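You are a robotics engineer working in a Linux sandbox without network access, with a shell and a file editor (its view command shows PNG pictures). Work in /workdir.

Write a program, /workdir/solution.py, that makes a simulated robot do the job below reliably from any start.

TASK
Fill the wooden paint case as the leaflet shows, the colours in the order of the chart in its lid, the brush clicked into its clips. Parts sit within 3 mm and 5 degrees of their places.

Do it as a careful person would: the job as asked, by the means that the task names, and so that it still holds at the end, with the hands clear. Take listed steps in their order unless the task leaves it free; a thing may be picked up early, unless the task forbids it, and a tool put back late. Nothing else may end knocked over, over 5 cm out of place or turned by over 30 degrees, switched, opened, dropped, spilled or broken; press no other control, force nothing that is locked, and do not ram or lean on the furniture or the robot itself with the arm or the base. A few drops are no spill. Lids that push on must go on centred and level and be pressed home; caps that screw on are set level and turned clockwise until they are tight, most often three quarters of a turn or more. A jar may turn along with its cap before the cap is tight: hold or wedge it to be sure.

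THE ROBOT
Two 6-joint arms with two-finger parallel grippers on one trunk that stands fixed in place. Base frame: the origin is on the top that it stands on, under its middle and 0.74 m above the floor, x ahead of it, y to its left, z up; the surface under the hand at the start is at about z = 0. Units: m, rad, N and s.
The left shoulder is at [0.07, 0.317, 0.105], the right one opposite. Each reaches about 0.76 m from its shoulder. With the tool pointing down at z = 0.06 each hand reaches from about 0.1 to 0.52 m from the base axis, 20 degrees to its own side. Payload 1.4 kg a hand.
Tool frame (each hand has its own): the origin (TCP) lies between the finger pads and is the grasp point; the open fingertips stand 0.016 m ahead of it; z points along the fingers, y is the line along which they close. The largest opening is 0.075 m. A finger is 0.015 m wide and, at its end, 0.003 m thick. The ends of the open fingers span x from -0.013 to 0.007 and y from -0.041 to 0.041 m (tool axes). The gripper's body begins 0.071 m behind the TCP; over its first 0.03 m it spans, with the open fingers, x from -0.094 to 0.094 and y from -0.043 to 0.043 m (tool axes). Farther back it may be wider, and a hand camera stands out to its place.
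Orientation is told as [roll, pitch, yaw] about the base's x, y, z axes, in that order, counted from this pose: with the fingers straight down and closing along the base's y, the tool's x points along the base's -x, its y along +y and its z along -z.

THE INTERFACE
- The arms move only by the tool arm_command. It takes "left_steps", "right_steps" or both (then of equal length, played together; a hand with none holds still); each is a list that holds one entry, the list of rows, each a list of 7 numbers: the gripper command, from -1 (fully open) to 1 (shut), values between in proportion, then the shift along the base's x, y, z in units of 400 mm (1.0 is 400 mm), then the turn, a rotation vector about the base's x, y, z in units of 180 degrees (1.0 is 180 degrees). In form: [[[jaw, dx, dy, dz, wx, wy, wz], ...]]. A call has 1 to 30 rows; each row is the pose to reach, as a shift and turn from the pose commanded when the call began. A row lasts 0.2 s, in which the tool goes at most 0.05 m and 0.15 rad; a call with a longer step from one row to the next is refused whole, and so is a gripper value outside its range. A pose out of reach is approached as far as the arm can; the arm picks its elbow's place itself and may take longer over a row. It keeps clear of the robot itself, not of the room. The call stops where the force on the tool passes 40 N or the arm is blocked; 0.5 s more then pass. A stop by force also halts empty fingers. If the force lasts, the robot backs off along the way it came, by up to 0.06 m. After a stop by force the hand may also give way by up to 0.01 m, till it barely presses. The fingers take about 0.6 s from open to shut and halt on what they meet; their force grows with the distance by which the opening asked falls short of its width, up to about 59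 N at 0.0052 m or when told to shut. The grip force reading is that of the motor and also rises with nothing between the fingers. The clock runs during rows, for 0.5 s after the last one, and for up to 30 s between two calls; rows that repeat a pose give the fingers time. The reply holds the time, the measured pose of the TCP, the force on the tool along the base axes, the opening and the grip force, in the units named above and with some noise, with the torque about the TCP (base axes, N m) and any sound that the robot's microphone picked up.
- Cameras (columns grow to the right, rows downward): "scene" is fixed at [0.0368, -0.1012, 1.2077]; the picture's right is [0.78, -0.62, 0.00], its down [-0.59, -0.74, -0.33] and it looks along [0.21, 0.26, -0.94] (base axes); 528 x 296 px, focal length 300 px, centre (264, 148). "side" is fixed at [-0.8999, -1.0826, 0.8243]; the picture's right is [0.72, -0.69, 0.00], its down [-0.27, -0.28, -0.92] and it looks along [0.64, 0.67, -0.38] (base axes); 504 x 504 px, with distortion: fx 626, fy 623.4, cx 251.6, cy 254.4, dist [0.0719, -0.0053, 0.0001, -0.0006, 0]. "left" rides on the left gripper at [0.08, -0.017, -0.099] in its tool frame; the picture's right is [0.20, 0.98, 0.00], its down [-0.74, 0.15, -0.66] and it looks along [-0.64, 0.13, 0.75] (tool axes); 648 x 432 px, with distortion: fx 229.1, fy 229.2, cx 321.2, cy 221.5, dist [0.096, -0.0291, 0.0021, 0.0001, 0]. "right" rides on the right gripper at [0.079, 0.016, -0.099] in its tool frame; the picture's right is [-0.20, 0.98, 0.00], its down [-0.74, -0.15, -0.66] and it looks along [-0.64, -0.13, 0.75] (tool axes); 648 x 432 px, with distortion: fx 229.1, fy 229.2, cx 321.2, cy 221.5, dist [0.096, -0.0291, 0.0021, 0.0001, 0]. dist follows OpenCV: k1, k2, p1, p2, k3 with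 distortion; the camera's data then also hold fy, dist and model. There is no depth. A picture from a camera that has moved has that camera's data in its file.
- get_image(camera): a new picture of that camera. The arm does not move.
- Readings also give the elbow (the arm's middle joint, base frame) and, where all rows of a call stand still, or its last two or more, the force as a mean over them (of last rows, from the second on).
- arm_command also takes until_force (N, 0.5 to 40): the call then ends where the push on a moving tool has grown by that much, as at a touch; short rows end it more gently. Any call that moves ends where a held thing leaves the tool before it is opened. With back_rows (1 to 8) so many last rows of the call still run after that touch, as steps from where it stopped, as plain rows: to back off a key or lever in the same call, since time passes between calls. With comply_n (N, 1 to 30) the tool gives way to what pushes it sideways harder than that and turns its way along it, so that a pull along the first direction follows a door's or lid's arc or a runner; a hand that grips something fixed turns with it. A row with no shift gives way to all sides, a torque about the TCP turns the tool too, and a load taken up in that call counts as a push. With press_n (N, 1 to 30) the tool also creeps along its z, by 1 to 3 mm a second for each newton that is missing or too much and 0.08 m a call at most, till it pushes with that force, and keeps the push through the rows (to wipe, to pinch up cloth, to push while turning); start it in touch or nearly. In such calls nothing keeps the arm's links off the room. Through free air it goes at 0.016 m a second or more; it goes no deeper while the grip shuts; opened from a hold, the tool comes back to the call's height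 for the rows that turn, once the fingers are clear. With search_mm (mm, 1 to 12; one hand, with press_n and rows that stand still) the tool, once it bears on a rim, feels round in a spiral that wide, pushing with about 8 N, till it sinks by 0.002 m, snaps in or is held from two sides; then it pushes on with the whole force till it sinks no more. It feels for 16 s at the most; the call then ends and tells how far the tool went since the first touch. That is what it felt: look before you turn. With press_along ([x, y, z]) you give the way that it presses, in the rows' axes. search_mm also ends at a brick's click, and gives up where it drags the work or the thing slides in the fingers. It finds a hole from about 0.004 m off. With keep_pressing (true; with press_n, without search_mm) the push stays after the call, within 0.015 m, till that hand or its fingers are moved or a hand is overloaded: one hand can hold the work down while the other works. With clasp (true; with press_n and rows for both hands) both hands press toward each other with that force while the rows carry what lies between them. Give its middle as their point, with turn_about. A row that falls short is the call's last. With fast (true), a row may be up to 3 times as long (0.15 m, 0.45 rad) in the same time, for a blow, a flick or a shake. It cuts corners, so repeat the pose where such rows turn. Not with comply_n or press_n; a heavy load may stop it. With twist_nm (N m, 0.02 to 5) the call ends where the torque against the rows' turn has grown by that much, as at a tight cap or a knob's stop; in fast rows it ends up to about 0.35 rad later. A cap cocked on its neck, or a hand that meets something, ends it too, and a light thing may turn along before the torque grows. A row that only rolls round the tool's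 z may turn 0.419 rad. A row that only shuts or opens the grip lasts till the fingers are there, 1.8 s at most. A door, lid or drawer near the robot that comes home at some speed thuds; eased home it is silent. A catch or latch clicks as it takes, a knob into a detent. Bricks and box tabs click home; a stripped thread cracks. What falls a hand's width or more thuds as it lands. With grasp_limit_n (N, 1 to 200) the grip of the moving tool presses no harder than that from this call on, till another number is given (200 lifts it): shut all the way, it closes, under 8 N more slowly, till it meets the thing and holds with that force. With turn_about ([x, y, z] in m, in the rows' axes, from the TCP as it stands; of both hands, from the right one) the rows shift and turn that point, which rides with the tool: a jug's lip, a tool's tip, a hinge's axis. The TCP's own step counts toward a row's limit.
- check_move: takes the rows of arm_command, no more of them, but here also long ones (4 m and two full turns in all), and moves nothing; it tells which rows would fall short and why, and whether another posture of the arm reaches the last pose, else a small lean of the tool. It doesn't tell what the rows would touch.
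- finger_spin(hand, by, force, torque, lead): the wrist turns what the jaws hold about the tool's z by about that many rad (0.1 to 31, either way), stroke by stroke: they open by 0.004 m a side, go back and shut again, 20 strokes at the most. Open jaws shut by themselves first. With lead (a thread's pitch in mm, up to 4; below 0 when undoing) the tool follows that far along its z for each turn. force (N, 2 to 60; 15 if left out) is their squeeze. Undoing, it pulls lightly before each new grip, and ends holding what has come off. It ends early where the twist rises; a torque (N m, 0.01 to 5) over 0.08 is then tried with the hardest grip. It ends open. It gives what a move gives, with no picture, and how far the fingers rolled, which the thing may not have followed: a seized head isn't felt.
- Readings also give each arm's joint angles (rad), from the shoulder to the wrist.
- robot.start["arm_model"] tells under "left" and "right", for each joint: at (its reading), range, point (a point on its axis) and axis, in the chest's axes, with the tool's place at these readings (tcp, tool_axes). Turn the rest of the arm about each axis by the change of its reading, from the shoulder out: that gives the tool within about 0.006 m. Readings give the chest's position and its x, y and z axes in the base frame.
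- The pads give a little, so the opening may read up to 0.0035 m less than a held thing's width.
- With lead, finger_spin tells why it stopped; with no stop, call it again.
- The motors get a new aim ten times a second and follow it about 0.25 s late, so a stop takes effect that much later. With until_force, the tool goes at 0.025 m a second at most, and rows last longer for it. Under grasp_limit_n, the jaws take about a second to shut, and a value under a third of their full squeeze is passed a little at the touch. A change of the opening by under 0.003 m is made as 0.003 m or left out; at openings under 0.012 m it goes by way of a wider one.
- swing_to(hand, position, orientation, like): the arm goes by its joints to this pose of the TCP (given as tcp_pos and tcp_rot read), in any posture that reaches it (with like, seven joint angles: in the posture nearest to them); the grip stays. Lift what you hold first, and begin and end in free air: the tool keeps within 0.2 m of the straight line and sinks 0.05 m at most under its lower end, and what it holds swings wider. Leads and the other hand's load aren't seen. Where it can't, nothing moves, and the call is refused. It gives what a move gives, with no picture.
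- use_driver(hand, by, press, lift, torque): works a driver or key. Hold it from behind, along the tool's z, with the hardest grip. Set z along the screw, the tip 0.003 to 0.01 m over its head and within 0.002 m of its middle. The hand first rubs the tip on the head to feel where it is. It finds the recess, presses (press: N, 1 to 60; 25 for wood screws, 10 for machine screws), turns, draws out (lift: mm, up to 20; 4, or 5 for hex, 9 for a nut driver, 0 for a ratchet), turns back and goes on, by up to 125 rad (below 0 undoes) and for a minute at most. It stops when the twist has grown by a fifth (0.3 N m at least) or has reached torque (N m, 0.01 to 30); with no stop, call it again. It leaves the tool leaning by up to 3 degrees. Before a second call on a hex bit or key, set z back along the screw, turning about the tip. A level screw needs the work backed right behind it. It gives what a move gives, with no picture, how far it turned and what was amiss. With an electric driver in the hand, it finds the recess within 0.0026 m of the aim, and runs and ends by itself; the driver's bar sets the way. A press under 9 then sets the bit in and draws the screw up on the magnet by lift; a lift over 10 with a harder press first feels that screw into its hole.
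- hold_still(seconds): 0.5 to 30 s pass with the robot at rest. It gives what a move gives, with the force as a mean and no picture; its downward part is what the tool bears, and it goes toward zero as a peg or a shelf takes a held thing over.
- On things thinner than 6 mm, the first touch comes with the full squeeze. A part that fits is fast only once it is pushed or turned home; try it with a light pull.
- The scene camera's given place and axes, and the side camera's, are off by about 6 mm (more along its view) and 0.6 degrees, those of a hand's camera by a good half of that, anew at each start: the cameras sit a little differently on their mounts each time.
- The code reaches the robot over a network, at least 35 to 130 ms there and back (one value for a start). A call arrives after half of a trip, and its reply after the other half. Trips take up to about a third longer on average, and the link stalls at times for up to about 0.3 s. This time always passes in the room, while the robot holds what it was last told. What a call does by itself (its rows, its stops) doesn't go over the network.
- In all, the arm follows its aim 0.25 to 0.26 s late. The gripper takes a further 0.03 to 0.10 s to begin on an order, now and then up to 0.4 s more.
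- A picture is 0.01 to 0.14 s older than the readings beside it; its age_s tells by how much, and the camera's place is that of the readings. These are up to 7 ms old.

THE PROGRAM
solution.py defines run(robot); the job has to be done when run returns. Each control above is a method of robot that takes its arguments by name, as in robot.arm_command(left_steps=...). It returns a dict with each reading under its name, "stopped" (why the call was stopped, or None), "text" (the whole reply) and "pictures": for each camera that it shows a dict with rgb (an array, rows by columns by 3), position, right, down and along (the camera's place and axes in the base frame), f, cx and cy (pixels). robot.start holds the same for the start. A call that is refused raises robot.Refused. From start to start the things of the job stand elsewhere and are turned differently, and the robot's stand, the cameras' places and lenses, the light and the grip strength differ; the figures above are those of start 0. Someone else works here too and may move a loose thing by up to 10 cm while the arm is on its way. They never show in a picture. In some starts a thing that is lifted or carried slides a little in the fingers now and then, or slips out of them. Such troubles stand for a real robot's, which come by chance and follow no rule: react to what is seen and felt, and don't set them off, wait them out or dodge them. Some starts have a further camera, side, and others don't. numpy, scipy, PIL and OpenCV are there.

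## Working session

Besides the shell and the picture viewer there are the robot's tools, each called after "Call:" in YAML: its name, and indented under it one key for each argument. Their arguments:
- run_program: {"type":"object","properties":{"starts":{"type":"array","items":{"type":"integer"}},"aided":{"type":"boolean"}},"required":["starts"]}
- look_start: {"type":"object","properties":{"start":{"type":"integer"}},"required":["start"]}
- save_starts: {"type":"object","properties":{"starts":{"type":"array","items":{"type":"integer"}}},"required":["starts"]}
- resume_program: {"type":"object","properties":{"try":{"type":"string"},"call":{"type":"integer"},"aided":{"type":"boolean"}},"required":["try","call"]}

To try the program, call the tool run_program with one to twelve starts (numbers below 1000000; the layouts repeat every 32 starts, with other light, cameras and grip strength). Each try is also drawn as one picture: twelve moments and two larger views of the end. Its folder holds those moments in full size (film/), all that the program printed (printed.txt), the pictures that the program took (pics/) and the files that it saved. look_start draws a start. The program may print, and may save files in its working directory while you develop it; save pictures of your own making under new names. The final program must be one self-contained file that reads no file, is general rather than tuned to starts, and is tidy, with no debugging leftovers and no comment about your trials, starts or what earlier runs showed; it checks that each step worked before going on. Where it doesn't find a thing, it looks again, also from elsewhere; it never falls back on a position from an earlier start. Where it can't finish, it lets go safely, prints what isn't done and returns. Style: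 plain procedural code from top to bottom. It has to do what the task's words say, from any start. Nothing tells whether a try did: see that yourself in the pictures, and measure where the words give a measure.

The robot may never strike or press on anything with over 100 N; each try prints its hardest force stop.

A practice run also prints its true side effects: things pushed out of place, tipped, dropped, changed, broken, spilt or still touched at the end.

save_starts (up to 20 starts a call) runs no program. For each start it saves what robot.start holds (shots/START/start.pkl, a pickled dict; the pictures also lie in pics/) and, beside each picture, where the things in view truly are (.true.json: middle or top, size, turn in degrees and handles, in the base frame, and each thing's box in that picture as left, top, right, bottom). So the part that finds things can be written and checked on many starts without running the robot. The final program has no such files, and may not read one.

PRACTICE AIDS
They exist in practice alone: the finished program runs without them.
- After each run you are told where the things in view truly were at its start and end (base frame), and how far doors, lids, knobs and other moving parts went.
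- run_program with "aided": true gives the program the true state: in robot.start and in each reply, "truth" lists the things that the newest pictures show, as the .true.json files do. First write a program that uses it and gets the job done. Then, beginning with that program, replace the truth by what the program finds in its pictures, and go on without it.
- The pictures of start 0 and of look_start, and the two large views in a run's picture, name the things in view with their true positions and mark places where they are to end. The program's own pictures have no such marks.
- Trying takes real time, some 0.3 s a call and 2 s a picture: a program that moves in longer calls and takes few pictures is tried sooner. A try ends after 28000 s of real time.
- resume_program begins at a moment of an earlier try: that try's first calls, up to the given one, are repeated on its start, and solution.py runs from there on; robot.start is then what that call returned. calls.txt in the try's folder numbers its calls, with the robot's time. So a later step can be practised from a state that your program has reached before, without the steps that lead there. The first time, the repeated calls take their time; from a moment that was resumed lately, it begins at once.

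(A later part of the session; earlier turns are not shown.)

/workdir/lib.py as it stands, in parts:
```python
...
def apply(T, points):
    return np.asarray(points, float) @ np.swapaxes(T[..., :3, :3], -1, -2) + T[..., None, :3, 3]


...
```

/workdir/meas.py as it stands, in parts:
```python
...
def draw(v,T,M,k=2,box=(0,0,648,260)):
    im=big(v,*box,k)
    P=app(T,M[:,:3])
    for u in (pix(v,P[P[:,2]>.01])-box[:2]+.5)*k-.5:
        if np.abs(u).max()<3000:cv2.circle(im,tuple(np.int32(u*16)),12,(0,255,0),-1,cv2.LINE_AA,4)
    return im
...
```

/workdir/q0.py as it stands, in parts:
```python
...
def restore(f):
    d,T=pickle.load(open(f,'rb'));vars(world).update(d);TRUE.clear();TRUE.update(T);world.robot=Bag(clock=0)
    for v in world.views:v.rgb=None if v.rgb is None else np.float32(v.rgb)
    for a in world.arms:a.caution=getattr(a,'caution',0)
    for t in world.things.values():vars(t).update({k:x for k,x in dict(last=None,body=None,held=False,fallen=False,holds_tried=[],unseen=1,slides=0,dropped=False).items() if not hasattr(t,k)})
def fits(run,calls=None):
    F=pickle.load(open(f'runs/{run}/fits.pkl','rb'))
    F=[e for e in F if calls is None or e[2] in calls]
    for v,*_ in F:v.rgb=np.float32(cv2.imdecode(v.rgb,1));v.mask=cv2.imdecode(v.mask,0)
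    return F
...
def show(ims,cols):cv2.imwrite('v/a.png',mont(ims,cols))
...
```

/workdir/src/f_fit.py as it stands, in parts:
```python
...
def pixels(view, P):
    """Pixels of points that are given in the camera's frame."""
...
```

```bash
cd /workdir; sed -n '/^def edges_of/,/^def edge_profiles/p' src/f_fit.py | head -90; cat > zn.py <<'E'
from s5 import *
restore('runs/026_start311/end.pkl')
F=fits('026_start311',(652,657,669,674,680,688,701,718))+fits('025_start275',(545,547,550,600))
ims=[]
for e in F:
    v,tag,c,R=e;R=[r for r in R if r[0]=='eraser' and r[3] is not None][:1];uv=np.int32(pixels(v,apply(R[0][3],[[0,0,.015]]))[0])
    ims.append(draw((v,'',c,R),(uv[0]-55,uv[1]-65,uv[0]+55,uv[1]+55),3))
show(ims,4)
E
python3 zn.py
```

```text
def edges_of(kind, seen, fallen=False, white=False):
    """A thing's edges when it has this pose in the camera's frame; outlines change with the side it is seen from."""
    eye = inv(seen)[:3, 3]
    if fallen:
        return SOLIDS[kind][showing(SOLIDS[kind], eye), :10]
    if kind == 'brush':
        return moved_edges(spin(0, np.arctan2(-eye[1], eye[2])), EDGES[kind])
    if kind != 'pan':
        return EDGES[kind]
    edges = pan_edges(eye, white)
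    return edges[np.abs(edges[:, 3:6] @ eye) < .93 * norm(eye)]


def finger_edges(width):
    edges = []
    for s in (-1, 1):
        def at(x, y, z):
            return [x, s * (width / 2 / MM + y), z]
        knee = at(7.41, 7.07, -12.25)
        edges += [line(at(7.15, 2.41, 15.1), knee, [0, s, 0], -1, 2),
                  line(knee, at(7.83, 17.36, -37.97), [0, s, 0], -1, 2),
                  line(at(-9.5, 0, 10.57), at(-27.5, 0, -13.84), [0, -s, 0], -1, 2),
                  line(at(7.23, -1.1, 14.22), at(7.23, 2.7, 14.22), [0, 0, 1], -1)]
    return np.vstack(edges)


# ---------------------------------------------------------------- fitting a thing's edges to a picture

def pixels(view, P):
    """Pixels of points that are given in the camera's frame."""
    z = np.maximum(P[..., 2], 1e-4)
    x, y = P[..., 0] / z, P[..., 1] / z
    r = np.minimum(x * x + y * y, 3.)
    k1, k2, p1, p2, _ = view.lens
    gain = 1 + r * (k1 + k2 * r)
    return np.stack([x * gain + 2 * p1 * x * y + p2 * (r + 2 * x * x),
                     y * gain + 2 * p2 * x * y + p1 * (r + 2 * y * y)], -1) * view.focal + view.centre


def project(view, points):
    return pixels(view, apply(inv(view.pose), points))


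def on_level(view, uv, z):
    """Where the rays of these pixels meet the height z, and how steeply."""
    rays = cv2.undistortPoints(((np.reshape(uv, (-1, 1, 2)) - view.centre) / view.focal), np.eye(3), view.lens)[:, 0]
    rays = np.c_[rays, np.ones(len(rays))] @ view.pose[:3, :3].T
    return view.pose[:3, 3] + rays * (z - view.pose[2, 3]) / np.minimum(rays[:, 2:], -1e-3), -rays[:, 2] / norm(rays)


def sample(image, uv, border=cv2.BORDER_REPLICATE):
    rows = np.clip(uv, -99, 9999).reshape(-1, uv.shape[-2], 2).astype(np.float32)
    values = cv2.remap(image, rows, None, cv2.INTER_LINEAR, borderMode=border)
    return np.float32(values).reshape(uv.shape[:-1] + image.shape[2:])


def nearest_pixels(view, uv):
    """Rows and columns, kept within the picture."""
    return tuple(np.moveaxis(np.clip(uv[..., ::-1] + .5, 0, np.array(view.mask.shape) - 1).astype(int), -1, 0))


def open_area(view):
    """Mask of the picture without the hand itself."""
    mask = np.pad(np.ones(np.array(view.rgb.shape[:2]) - 8, np.uint8), 4)
    if view.arm:
        points = finger_points(view.width)[:, :3].reshape(2, -1, 8, 3)
        parts = [finger[k:k + 2].reshape(-1, 3) for finger in points for k in range(len(finger) - 1)]
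        for part in parts + [grid([-.096, .003], np.linspace(-.05, .05, 5), [-.057, -.085])]:
            hull = cv2.convexHull(np.int32(np.round(pixels(view, apply(inv(true_mount(view.arm)), part)))))
            cv2.fillConvexPoly(mask, hull, 0)
        mask = cv2.erode(mask, np.ones((5, 5), np.uint8))
    return mask


def in_sight(view, points, blocks=(), gripped=False):
    """Which points the picture shows. The mask is too generous for what lies right between the fingers."""
    if gripped:
        tool, half = view.pose @ inv(true_mount(view.arm)), view.width / 2 / MM
        blocks = blocks + [block((-30, 9), y, (-60, 17), pose=tool)
                           for y in ((half - .5, half + 9), (-half - 9, .5 - half))]
    shrunk = [(pose, half - .0012 - .15 * np.array([r, r, 0]), r) for pose, half, r in blocks]
    seen = gripped | (sample(view.mask, project(view, points), cv2.BORDER_CONSTANT) > 0)
    return seen & (apply(inv(view.pose), points)[:, 2] > .03) & ~hidden(view.pose[None, :3, 3], points, shrunk)[0]


def edge_profiles(view, T, edges, span):
```

View /workdir/v/a.png

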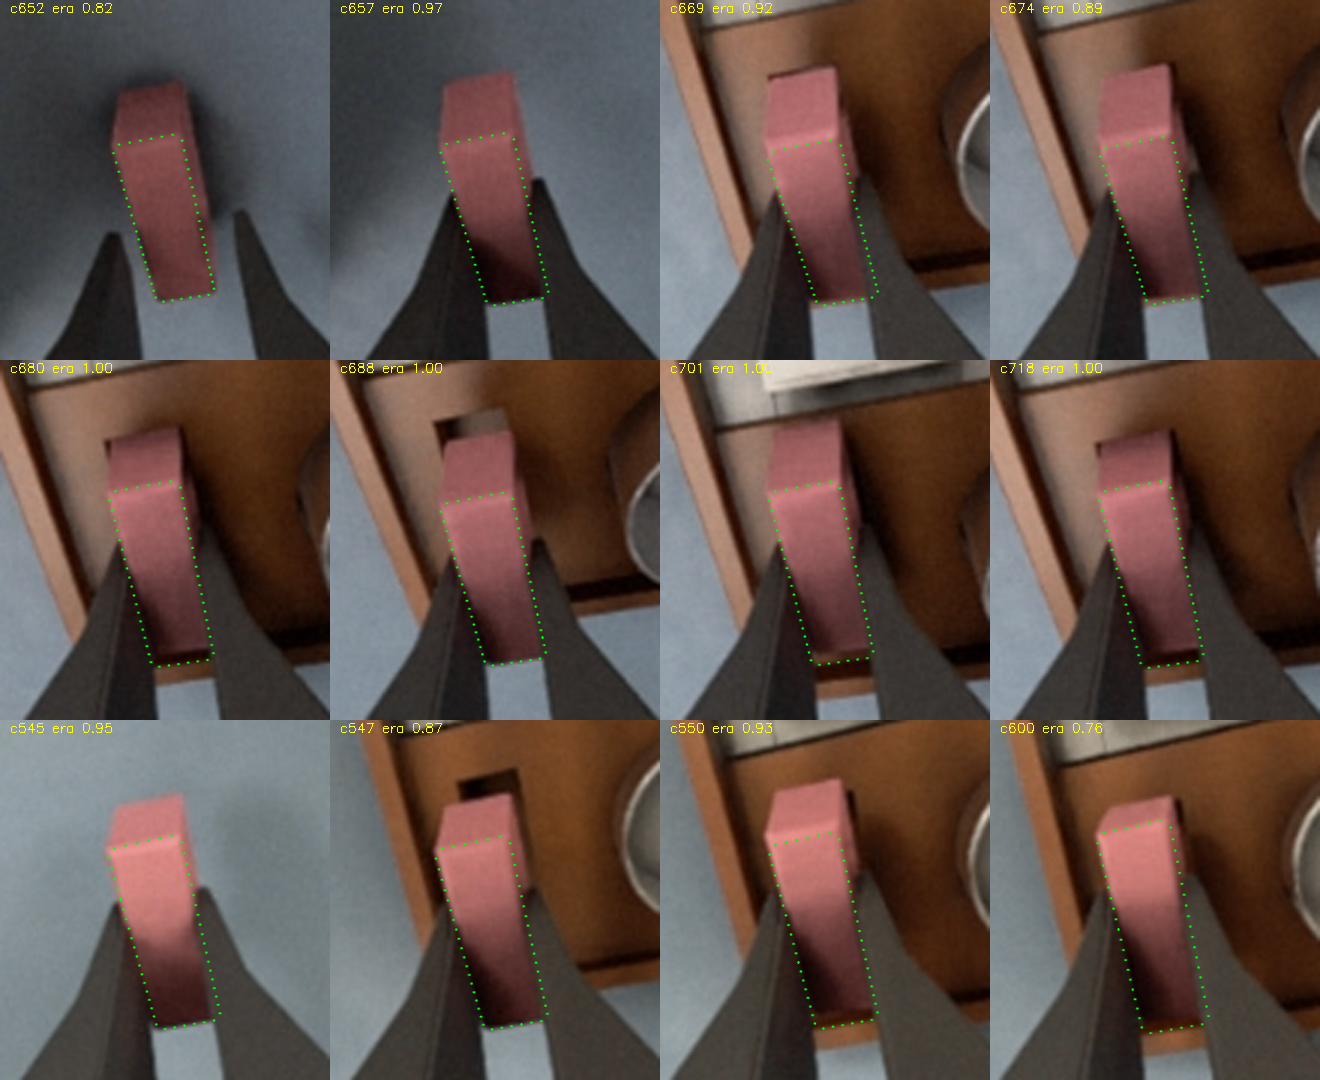

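```bash
cd /workdir && ls && wc -l src/*.py
```

```text
R.pkl
a2.py
base.py
cal1.py
cal2.py
coldata.pkl
coldata2.pkl
d19.py
dbg.py
dig.sh
e1.py
e2.py
e3.py
e4.py
e5.py
e6.py
e7.py
e_.py
ed.py
end.pkl
ends.py
f1.py
f2.py
fake.py
fits.pkl
joints.pkl
kin.py
lib.py
lib_old.py
log.txt
m2.py
m3.py
m4.py
meas.py
mk.sh
mont.py
mv.py
p0.py
p1.py
p2.py
p3.py
p4.py
p5.py
pics
q0.py
q1.py
q2.py
q3.py
q4.py
q5.py
q6.py
q7.py
q8.py
r1.py
r2.py
r3.py
r4.py
r5.py
r6.py
r7.py
runs
s1.py
s10.py
s11.py
s12.py
s13.py
s14.py
s15.py
s2.py
s3.py
s4.py
s5.py
s6.py
s7.py
s8.py
s9.py
selfcol.pkl
shots
solution.py
src
src_019
src_020
src_021
src_022
src_024
src_025
src_026
start0
survey.pkl
t1.py
t10.py
t11.py
t2.py
t3.py
t4.py
t5.py
t6.py
t7.py
t8.py
t9.py
u0.py
u1.py
u2.py
u3.py
u4.py
u5.py
u6.py
u7.py
u8.py
v
v1.py
v10.py
v11.py
v12.py
v2.py
v3.py
v4.py
v5.py
v6.py
v7.py
v8.py
v9.py
vis0.py
w1.py
w2.py
w3.py
w4.py
w5.py
x1.py
x2.py
x3.py
x4.py
x5.py
x6.py
x7.py
y1.py
y10.py
y11.py
y12.py
y13.py
y2.py
y3.py
y4.py
y5.py
y6.out
y6.py
y7.py
y8.py
y9.py
z1.py
z2.py
z3.py
z4.py
z5.py
z6.py
z7.py
z8.py
z9.py
za.py
zb.py
zb0.out
zb1.out
zc.py
zd.py
ze.py
zf.py
zg.py
zh.py
zi.py
zj.py
zk.py
zl.py
zm.py
zn.py
   179 src/a_geom.py
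   131 src/b_shapes.py
   113 src/c_grips.py
   195 src/d_move.py
   108 src/e_view.py
   333 src/f_fit.py
   336 src/g_find.py
   270 src/h_survey.py
   157 src/i_plan.py
   404 src/j_handle.py
   168 src/z_run.py
  2394 total
```

```bash
cd /workdir && cat src/z_run.py
```

```text
def lay_out():
    """The things of the job, in the leaflet's order."""
    names = ['case', 'leaflet', 'rest', 'insert', *CHART, 'first dipper', 'second dipper', 'eraser', 'brush']
    world.things = {name: Bag(name=name, kind='pan' if name in CHART else name.split()[-1], pose=None, last=None,
                              body=None, held=False, dropped=False, fallen=False, done=False, unseen=1,
                              holds_tried=[], slides=0) for name in names}
    world.views, world.sightings, world.surveyed, world.case_shift = [], [], False, np.zeros(3)


def first_glance(robot):
    """The table reaches at least as far as the hands start out, and as far as the scene camera shows it."""
    hands = np.array([robot.start[name + '_tcp_pos'][:2] for name in ('left', 'right')])
    world.table_reach = (hands @ WALL_NORMALS).max(0) + .1
    world.scene = as_view(robot.start['pictures']['scene'])
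    extend_table(world.scene)


def find_fallen(thing, views, lying, enough):
    pose, score = search_fallen(thing, views, lying)
    if score > enough + .18 * (thing.kind == 'pan'):
        if thing.kind == 'eraser' and pose[2, 2] < -.5:
            pose = pose @ shift(0, 0, 26 * MM) @ DOWN
        thing.pose, thing.fallen, thing.dropped = pose, tilt_of(pose) > 30 * DEG, True


def seek(thing):
    """Look for a thing that is lost: round its last place first, then behind the lid and all over the table."""
    case = world.things['case']
    views, weights = [], .03 * within_reach(world.arms)
    if thing.last is not None:
        weights = weights + around(thing.last)
    if case.pose is not None and not thing.fallen:
        weights = weights + .15 * sum(around(case.pose @ shift(x, .14, 0), .08) for x in (-.1, 0, .1))
    for count in range(1, 8):
        look_further(world.arms, views, weights * thing.unseen)
        identify(views)
        if thing.pose is None and views and thing.name in SEATS and thing.last is not None:
            if (count > 2 and world.things[SEATS[thing.name].parent].pose is not None
                    and off_seat(thing, thing.last)[0] < .03):
                check_seat(views, thing)
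            for lying, counts, enough in ((lying_on_table, (3, 5), .41), (lying_in_case, (5,), .3)):
                if thing.pose is None and thing.kind in SMALL and (count == 7 or thing.fallen and count in counts):
                    find_fallen(thing, views, lying, enough)
        if thing.pose is not None:
            return
    thing.fallen, thing.unseen = False, np.sqrt(thing.unseen) * unseen(views)


def recover():
    """After a trouble: find out what the hands still hold, put that down safely, and get the fingers clear."""
    for arm in world.arms:
        thing = arm.held
        if thing and arm.width < .003:
            thing.pose, thing.held, arm.held = tool_now(arm) @ thing.in_hand, False, None
            thing.fallen, thing.holds_tried = thing.kind in SMALL, []
            lose(thing)
    for arm in world.arms:
        if arm.parked:
            continue
        if not arm.held:
            set_jaws(arm, max(arm.opening, arm.width + .006))
        if tool_now(arm)[2, 3] < .06:
            draw_back(arm)


def attempt(step, *arguments):
    """Do a step; if it goes wrong, say so and get ready to go on."""
    for action in (lambda: step(*arguments), recover, recover):
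        try:
            action()
            return
        except Exception as trouble:
            print(trouble)


def find_case():
    case = world.things['case']
    if case.pose is None:
        seek(case)
    if case.pose is None:
        raise Trouble('the case cannot be found')
    return case


def carry_on(thing):
    """Bring a part one stage nearer to its seat."""
    find_case()
    for arm in world.arms:
        if arm.held and not (arm.held is thing and put_in(arm)):
            set_down(arm, free_spots(arm.held))
    if thing.pose is None:
        seek(thing)
    if thing.done:
        return
    pick = None if thing.pose is None else plan_pick(thing)
    awkward = not pick or pick.cost > 16 and not thing.fallen and not thing.slides
    if (awkward or case_astray() and thing.slides < 3) and world.things['insert'].done:
        goal = better_case_pose(thing)
        if goal is not None:
            thing.slides += 1
            slide_case(goal)
            return
    pull = not pick and thing.pose is not None and plan_drag(thing)
    if pull:
        drag(thing, pull)
        return
    if not pick:
        trouble = Trouble(f"the {thing.name} cannot be {'found' if thing.pose is None else 'gripped'}")
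        if thing.pose is not None:
            lose(thing)
        raise trouble
    pick_up(thing, pick)
    if pick.spots or not put_in(pick.arm):
        set_down(pick.arm, pick.spots or free_spots(thing))


def inspect():
    """Look at the case from above and check every part that has been put in."""
    views = []
    for _ in range(3):
        look_further(world.arms, views, around(world.things['case'].pose))
    for thing in contents()[1:]:
        quality = sight_quality(np.array([view.pose for view in views]),
                                thing.pose[None, :3, 3] + [0, 0, .016], tall_blocks())
        if not check_seat([views[quality.argmax()]], thing):
            closer = []
            for _ in range(3):
                look_further(world.arms, closer, around(thing.pose, .05))
            check_seat(closer, thing)


def return_case():
    """Slide the case back to within its play of where it stood."""
    case = find_case()
    slide_case(along(world.case_shift, CASE_PLAY / norm(world.case_shift) * .8 - 1) @ case.pose)


def stand_clear(arm):
    if arm.held:
        set_down(arm, free_spots(arm.held))
    park(arm)


def run(robot):
    lay_out()
    first_glance(robot)
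    set_up_arms(robot)
    attempt(wake_up)
    attempt(survey)
    world.surveyed = True
    for _ in range(3):
        for name in SEATS:
            thing = world.things[name]
            for _ in range(8):
                if not thing.done and (name == 'insert' or world.things['insert'].done):
                    attempt(carry_on, thing)
        if case_astray() and not any(arm.held for arm in world.arms):
            attempt(return_case)
        if contents() and world.things['case'].pose is not None and not any(arm.held for arm in world.arms):
            attempt(inspect)
        if len(contents()) == len(SEATS):
            break
    for arm in world.arms:
        attempt(stand_clear, arm)
    left = [name for name in SEATS if not world.things[name].done]
    print('not done: ' + ', '.join(left) if left else 'The case is filled.')
```

```bash
cd /workdir && cat src/j_handle.py
```

```text
# ---------------------------------------------------------------- handling the parts

def tool_now(arm):
    return true_tool(arm, arm.q)


def steer(arm, tools, pushes=None, pace=.012):
    """Move through true tool poses, allowing for sag and friction; at each, push with the given force."""
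    aims, q, lag = [arm.aim], arm.q, arm.drag
    for tool, push in zip(tools, np.zeros((len(tools), 3)) if pushes is None else pushes):
        goal = readings_for(arm, tool)
        q, lag = goal, np.clip(lag + 4 * (goal - q), -FRICTION, FRICTION)
        aims.append(np.clip(goal + arm.sag + lag + give(goal, push), LOWER - .01, UPPER + .01))
    return play(arm, [q for a, b in zip(aims, aims[1:]) for q in eased(arm, a, b, pace)] + aims[-1:])


def reach(arm, tool, tolerance=1.2 * MM):
    """Bring the tool to a pose in free air."""
    for _ in range(5):
        steer(arm, [tool])
        note_sag(arm, .6)
        if norm((tool - tool_now(arm))[:3, 3] * [1, 1, .7]) < tolerance:
            break


def relax(arm):
    """Stop pushing."""
    steer(arm, [tool_now(arm)], [[0, 0, -.3]])


def draw_back(arm):
    """Raise the tool: straight up if that is within reach and has room, or else at a slant."""
    size = np.linspace(0, 1.5, 150)
    jolt = RANDOM.normal(size=(len(size), 6)) * size[:, None] * [.012, .012, 0, .04, .1, .03]
    ends = shift(jolt[:, 0], jolt[:, 1], HOVER) @ tool_now(arm) @ motion(jolt * [0, 0, 0, 1, 1, 1])
    start = np.clip(arm.q, LOWER, UPPER)
    steps = start + np.multiply.outer([.2, .4, .7, 1], readings_for(arm, ends) - start)
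    room = room_for(arm, floor=0.)(steps.reshape(-1, 6)).min(1).reshape(4, -1)
    steer(arm, [ends[(np.minimum(room, .005).sum(0) - .005 * size).argmax()]])


def set_jaws(arm, opening, **options):
    play(arm, [arm.aim] * 3, opening, **options)


def locate(view, thing, spread=spread_of(2, 1.5, .5, 2)):
    """Bring a thing's pose up to date; tells whether the picture bears it out."""
    fit = thing.pose is not None and measure(view, thing, thing.pose, spread)
    if fit and fit.support > SUPPORT[thing.kind]:
        set_pose(thing, fit.place)
        return True
    return False


# How far a part may be from where it was gripped, in the tool's axes: as it is, and after it has slid.
IN_GRIP = np.diag(np.r_[np.array([1.2, .4, 1.2]) * MM, np.array([.6, 2, .6]) * DEG])
SLID = np.diag(np.r_[np.array([4, .6, 4]) * MM, np.array([1.5, 10, 1.5]) * DEG])


def look_at_load(arm):
    """Take a picture and measure how the part sits in the fingers."""
    thing, view = arm.held, look(arm)
    if arm.width < .003:
        raise Trouble(f'the {thing.name} has slipped out')
    tool = view.pose @ inv(true_mount(arm))
    tight, loose = (measure(view, thing, tool @ thing.gripped, adjoint(inv(thing.gripped)) @ s)
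                    for s in (IN_GRIP, SLID))
    if tight and loose.support > SUPPORT[thing.kind] and loose.clarity > tight.clarity + .1:
        thing.in_hand = thing.gripped = true_mount(arm) @ loose.pose
    elif tight and tight.support > SUPPORT[thing.kind]:
        thing.in_hand = true_mount(arm) @ tight.pose
    thing.pose = tool @ thing.in_hand
    return view


def check_way_up(view, pan):
    """Only a close look tells which way up the white pan has landed."""
    flipped = pan.pose @ shift(0, 0, 15.3 * MM) @ DOWN
    upright = min(pan.pose, flipped, key=tilt_of)
    if tilt_of(upright) < 20 * DEG and slab_shown(view, upright) == (upright is flipped):
        pan.pose, pan.fallen = flipped, upright is not flipped
        raise Trouble('the white pan lies the other way up')


def take_hold(thing, pick):
    """Go to the part, making sure of its place on the way, and shut the fingers on it."""
    arm, width = pick.arm, pick.grip['width']

    def tool(distance):
        return along(pick.way, distance) @ settled(thing.pose) @ pick.hold

    travel(arm, readings_for(arm, tool(HOVER)), width + PICK_GAP)
    planned, view = thing.pose, look(arm)
    learn_from(view)
    if not locate(view, thing, spread_of(3, 2, .5, 4)):
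        thing.pose = None if thing.fallen else thing.pose
        lose(world.things['case'] if thing.done else thing)
        identify([view])
        raise Trouble(f'the {thing.name} is not where it was')
    if norm(twist(inv(planned) @ thing.pose) * [1, 1, .7, .05, .05, .05 * (thing.kind != 'dipper')]) > .012:
        raise Trouble(f'the {thing.name} has been moved')
    reach(arm, tool(.016), 2 * MM)
    view = look(arm)
    if not locate(view, thing):
        raise Trouble(f'the {thing.name} is out of sight')
    if thing.name == 'white' and thing.dropped:
        check_way_up(view, thing)
    reach(arm, tool(0))
    if thing.kind == 'brush' and apply(pick.grip['pose'], TIP)[:, 2].min() > -.004:
        steer(arm, [tool(0)], [[0, 0, -1.5]])  # it lies flat, so the fingertips go right down
    set_jaws(arm, 0, grasp_limit_n=SQUEEZE[thing.kind])
    if not .5 * width - .001 < arm.width < width + .004:
        raise Trouble(f'the {thing.name} is not between the fingers')


def pick_up(thing, pick):
    arm = pick.arm
    thing.holds_tried, thing.ways_tried = thing.holds_tried + [pick.grip['pose']], []
    take_hold(thing, pick)
    error = twist(inv(tool_now(arm)) @ settled(thing.pose) @ pick.hold)
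    thing.in_hand = thing.gripped = motion(error * [1, 0, 1, 0, 1, 0]) @ inv(pick.hold)
    arm.held, thing.held, thing.body = thing, True, None
    steer(arm, [along(pick.way, HOVER) @ tool_now(arm)], pace=.02)
    look_at_load(arm)


def held_costs(arm, paths):
    grip = np.array([(inv(arm.held.in_hand), arm.width + .001, 0)], GRIP)
    return put_costs(arm, paths, grip, obstacles(arm, [arm.held.name]), SLACK)[:, 0]


def let_go(arm, thing):
    """Open as far as there is room, and draw back."""
    relax(arm)
    widths = arm.width + np.array([.0045, .007, .01, .014])
    room = clearance(arm, np.tile(np.clip(arm.q, LOWER, UPPER), (len(widths), 1)), widths, obstacles(arm, [thing.name]))
    set_jaws(arm, widths[max(0, (room > min(.0015, room[0] - 1e-4)).sum() - 1) * (room[0] > .0005)])
    arm.held, thing.held = None, False
    draw_back(arm)


def set_down(arm, spots):
    """Stand the part on the table, where it can be gripped anew; or, if this grip can't, tip it toward upright."""
    thing, (paths, onward) = arm.held, spots
    drops = np.arange(2 if thing.kind in SMALL else 4)
    rests, extra = shift(0, 0, 5 * MM * drops), 8 * drops
    if thing.kind in SMALL:
        turned, left = tipped(thing.kind, thing.in_hand)
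        rests, extra = np.vstack([rests, grounded(thing.kind, turned)]), np.r_[extra, left + 6]
    paths = paths[:, None, None] @ TURNS[thing.kind][:, None, None] @ rests[:, None]
    cost = np.broadcast_to(onward[:, None, None] / (1 + 3 * thing.fallen) + extra, paths.shape[:3]).ravel()
    paths = paths.reshape(-1, len(LIFTS), 4, 4)
    cost = cost + held_costs(arm, paths) + RANDOM.uniform(0, .5 * len(thing.holds_tried), len(cost))
    if not np.isfinite(cost).any():
        raise Trouble(f'there is nowhere to set the {thing.name} down')
    path = paths[cost.argmin()]
    travel(arm, readings_for(arm, path[-1] @ inv(thing.in_hand)))
    learn_from(look_at_load(arm))
    reach(arm, path[1] @ inv(thing.in_hand), 2 * MM)
    steer(arm, [path[0] @ inv(thing.in_hand)] * 2, [[0, 0, 0], [0, 0, -1]], .005)
    pose, thing.fallen = tool_now(arm) @ thing.in_hand, thing.kind in SMALL and tilt_of(path[0]) > 10 * DEG
    thing.pose = pose if thing.fallen else level(pose, .004 * (thing.kind == 'brush'))
    let_go(arm, thing)
    view = look(arm)
    if thing.fallen or not locate(view, thing, spread_of(3, 2, .5, 5)):
        lose(thing)
        identify([view])


def off_seat(thing, pose):
    """How far a part at this pose is from its place: sideways, upward and in tilt."""
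    place = SEATS[thing.name]
    T = inv(world.things[place.parent].pose @ place.home) @ pose
    return norm(T[:2, 3]), T[2, 3], np.arcsin(min(1, norm(T[2, :1 if thing.kind == 'brush' else 2])))


def slide_in(arm, tools, lead):
    """Dip the leading end in, slide up to the wall and level out, with a light push and a little shaking.

    If the part comes to rest on the rim, it is tried again a little to either side.
    """
    def push(path, steps):
        steer(arm, [path[step[0]] for step in steps], apply(spin(2, lead), np.array(steps)[:, 1:] * [1, 1, -1]), .006)

    across, highest = spin(2, lead)[:3, 1], -np.inf
    across *= np.sign(across @ tools[HOME, :3, 0]) * (1 if arm.held.kind == 'pan' else .6)
    for offset in np.array([.2, 1.5, -1.1, 2.7, -2.3, 0, 3.9, -3.5]) * MM:
        path = along(across, offset) @ tools
        push(path, [(READY, 0, 0, 0), (READY, 0, 0, 0), (DIPPED, 0, 0, 0), (DIPPED, 0, 0, 1), (DIPPED, 0, 1.1, 1.3),
                    (DIPPED, 0, -1.1, 1.3), (DIPPED, 0, 0, 1.3)])
        height = tool_now(arm)[2, 3] - path[DIPPED, 2, 3]
        highest = max(highest, height)
        if height < max(2.1 * MM, highest - 3 * MM):
            push(path, [(AGAINST, .8, .6, 1.5), (AGAINST, 1.2, -.6, 1.5), (AGAINST, 1.2, 0, 2),
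                        (HOME, .5, 0, 2), (HOME, 0, .8, 2.5), (HOME, -.8, 0, 2.5), (HOME, 0, -.8, 2.5),
                        (HOME, .4, 0, 2.5), (HOME, 0, 0, 1.2)])
            return


def click_in(arm, tools):
    """Lay the brush into the clips and press it, harder and harder, until it is heard to snap in.

    It snaps in at one place only, which the camera may not be able to tell, so it is tried further along as well.
    """
    axis, across = (tools[HOME] @ arm.held.in_hand)[:3, :2].T
    world.heard = ''
    for offset in np.array([0, -1.8, 1.8, -3.6, 3.6, -5.4, 5.4]) * MM:
        home = along(axis, offset) @ tools[HOME]
        steer(arm, [shift(0, 0, 3 * MM) @ home] + [home] * 4,
              np.outer([0, 0, .8, -.8, 0], across) - np.outer([0, 1.5, 2, 2, 2], [0, 0, 1]), .006)
        for force in (12, 19, 26, 32)[:2 + len(arm.held.ways_tried)]:
            if 'snap' not in world.heard:
                steer(arm, [home], [[0, 0, -force]], .008)
        steer(arm, [home], [[0, 0, -1]])
        if 'snap' in world.heard:
            return True
    return False


def find_parent(view, parent):
    """Make sure of the place of what a part goes into; if it is not there, the case has to be looked for."""
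    if not locate(view, parent) and not locate(view, parent, spread_of(6, 5, 1, 3)):
        lose(world.things['case'])
        identify([view])
        raise Trouble(f'the {parent.name} is not where it was')


def put_in(arm):
    """Put the part into its seat, and let go only when it is seen to be in; False if this grip doesn't get it there."""
    thing = arm.held
    place = SEATS[thing.name]
    parent = world.things[place.parent]
    while len(thing.ways_tried) < 3:
        cost = held_costs(arm, seat_paths(thing)) + sum(2 * (place.leads == lead) for lead in thing.ways_tried)
        if not np.isfinite(cost).any():
            return False
        k = cost.argmin()
        thing.ways_tried.append(place.leads[k])
        travel(arm, readings_for(arm, seat_paths(thing)[k, ABOVE] @ inv(thing.in_hand)))
        view = look_at_load(arm)
        learn_from(view)
        find_parent(view, parent)
        if np.isinf(held_costs(arm, seat_paths(thing)[k, None])[0]):
            continue
        for _ in range(4):
            reach(arm, seat_paths(thing)[k, READY] @ inv(thing.in_hand), .9 * MM)
            locate(look_at_load(arm), parent, spread_of(1, 1, .3, .5))
            if norm((seat_paths(thing)[k, READY] - thing.pose)[:2, 3]) < 1.2 * MM:
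                break
        tools = seat_paths(thing)[k] @ inv(thing.in_hand)
        if thing.kind == 'brush':
            seated = click_in(arm, tools)
        else:
            slide_in(arm, tools, heading(parent.pose) + place.leads[k])
            locate(look_at_load(arm), parent, spread_of(1.5, 1.5, .4, .6))
            sideways, upward, _ = off_seat(thing, thing.pose)
            seated = sideways < 7 * MM and upward < 4.3 * MM
        if seated:
            let_go(arm, thing)
            thing.pose, thing.done, thing.fallen = parent.pose @ place.home, True, False
            check_seat([look(arm)], thing)
            return True
        relax(arm)
        draw_back(arm)
    return False


def fit_at_seat(view, thing):
    """Fit a part in its seat, or near it if that is clearly better; None if the picture doesn't show the seat.

    A part that fell there does not get the benefit of the doubt.
    """
    place = SEATS[thing.name]
    parent = world.things[place.parent]
    if not locate(view, parent):
        return None
    home, upright = parent.pose @ place.home, Bag(name=thing.name, kind=thing.kind, fallen=False, held=False)
    tight, loose = (measure(view, upright, home, s) for s in (spread_of(.7, .7, 1, 1), spread_of(3, 3, 7, 5)))
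    if not tight or tight.share < .4:
        return None
    askew = loose.support > tight.support if thing.fallen else loose.clarity > max(.7, tight.clarity + .16)
    fit = loose if askew else tight
    fit.offset = inv(home) @ fit.place
    return fit


def check_seat(views, thing):
    """Judge by the middling one of these pictures whether a part sits in its place; False if they leave that open."""
    if thing.kind == 'brush':
        return True
    fits = sorted(filter(None, [fit_at_seat(view, thing) for view in views]), key=lambda fit: fit.support)
    if not fits:
        return False
    place, fit = SEATS[thing.name], fits[(len(fits) - 1) // 2]
    if fit.support > (.85 if thing.kind == 'eraser' else .68):
        home = world.things[place.parent].pose @ place.home
        sideways, upward, tilt = off_seat(thing, home @ fit.offset)
        thing.done = sideways < 2.5 * MM and upward < 2 * MM and tilt < 5 * DEG
        thing.pose, thing.fallen = home if thing.done else home @ fit.offset, False
    elif len(fits) > 2 or fit.support < .7 * SUPPORT[thing.kind]:
        lose(thing)
    else:
        return False
    return True


def drag(thing, pick):
    """Hook the fingertips over a pan and draw it over the table; it has to be found again afterward."""
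    arm = pick.arm
    travel(arm, readings_for(arm, along(pick.way, HOVER) @ thing.pose @ pick.hold), 0)
    locate(look(arm), thing, spread_of(4, 2, .5, 4))
    start = settled(thing.pose) @ pick.hold
    reach(arm, shift(0, 0, 7 * MM) @ start, 2 * MM)
    steer(arm, [start], [[0, 0, -2]], .006)
    steer(arm, along(pick.pull, np.linspace(.2, 1, 5)[:, None]) @ start, [[0, 0, -2]] * 5, .005)
    thing.pose = along(pick.pull, .5) @ thing.pose
    lose(thing)
    relax(arm)
    draw_back(arm)


def put_aside(thing):
    pick = thing.kind in GRIPS and plan_pick(thing, direct=False)
    if not pick:
        raise Trouble(f'the {thing.name} cannot be gripped')
    pick_up(thing, pick)
    set_down(pick.arm, pick.spots)


def in_the_way(goal):
    """The things that the case would run into on its way to this pose."""
    case = world.things['case']
    blocks = [b for share in (.3, .6, 1) for b in placed('case', along((goal - case.pose)[:3, 3], share) @ case.pose)]

    def gap(thing, blocks):
        return distances(as_balls(apply(thing.pose, surface_points(thing.kind))), blocks)

    return [thing for thing in world.things.values() if thing.pose is not None and thing is not case and not thing.done
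            and gap(thing, blocks) < min(.006, gap(thing, placed('case', case.pose)) - .001)]


def hardship(thing):
    """How hard it is to get at the part and at its seat. A part that is not found is taken to be under the lid."""
    case = world.things['case']
    if thing.pose is None:
        return 60 + 500 * world.case_shift @ case.pose[:3, 1]
    pick = best_pick(thing, fallen_grips(thing) if thing.fallen else GRIPS[thing.kind], lambda arm, useful: 0)
    rough = (not pick and thing.kind in SMALL and not thing.fallen
             and best_pick(thing, rough_grips(thing.kind), lambda arm, useful: 5))
    seat_cost = min((seat_costs(arm, thing) + GRIPS[thing.kind]['cost']).min() for arm in world.arms)
    pick = pick or rough or plan_drag(thing)
    return (pick.cost if pick else 60) + min(seat_cost, 60)


def case_astray():
    return norm(world.case_shift) > CASE_PLAY + .005


def better_case_pose(thing):
    """Where the case should stand to make this part easier; None if moving it would not help."""
    case = world.things['case']
    now, best, least = case.pose, None, hardship(thing) - 3 + 25 * case_astray()
    poses = [other.pose for other in world.things.values()]
    for distance, way in grid([CASE_PLAY, 2 * CASE_PLAY], heading(now) + np.arange(0, 360, 30) * DEG):
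        goal = shift(*distance * np.array([np.cos(way), np.sin(way), 0]) - world.case_shift) @ now
        blocking = in_the_way(goal)
        corners = apply(goal, surface_points('case'))
        on_table = (corners[:, :2] @ WALL_NORMALS < world.table_reach).all()
        free = (distances(as_balls(corners), BLOCKS['stand']) > .01
                and all(t.kind in GRIPS and t is not thing for t in blocking))
        if on_table and free and norm((goal - now)[:3, 3]) > .01:
            set_pose(case, goal)
            cost = hardship(thing) + len(blocking) + 25 * (distance > CASE_PLAY)
            for other, pose in zip(world.things.values(), poses):
                other.pose = pose
            if cost < least:
                best, least = goal, cost
    return best


def slide_case(goal):
    """Clear the way, and slide the case over the table by a clip of the insert."""
    case, insert = world.things['case'], world.things['insert']
    for thing in in_the_way(goal):
        put_aside(thing)
    pick = best_pick(insert, GRIPS['insert'], lambda arm, useful: 0)
    if not pick or in_the_way(goal):
        raise Trouble('the case cannot be moved')
    arm, push = pick.arm, np.array([0, 0, -1.])
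    take_hold(insert, pick)
    start, way, case.body = tool_now(arm), (goal - case.pose)[:3, 3] * [1, 1, 0], None
    for share in np.minimum(1, np.arange(1, 36) * .006 / norm(way)):
        steer(arm, [along(way, share) @ start], [push], .006)
        miss = share * way - (tool_now(arm) - start)[:3, 3]
        push[:2] = np.clip(push[:2] + 120 * miss[:2], -12, 12)
        if share == 1 and norm(miss[:2]) < .003:
            break
    before = case.pose
    set_pose(case, level(tool_now(arm) @ inv(start) @ case.pose))
    world.case_shift = world.case_shift + (case.pose - before)[:3, 3] * [1, 1, 0]
    let_go(arm, insert)
    find_parent(look(arm), insert)
```

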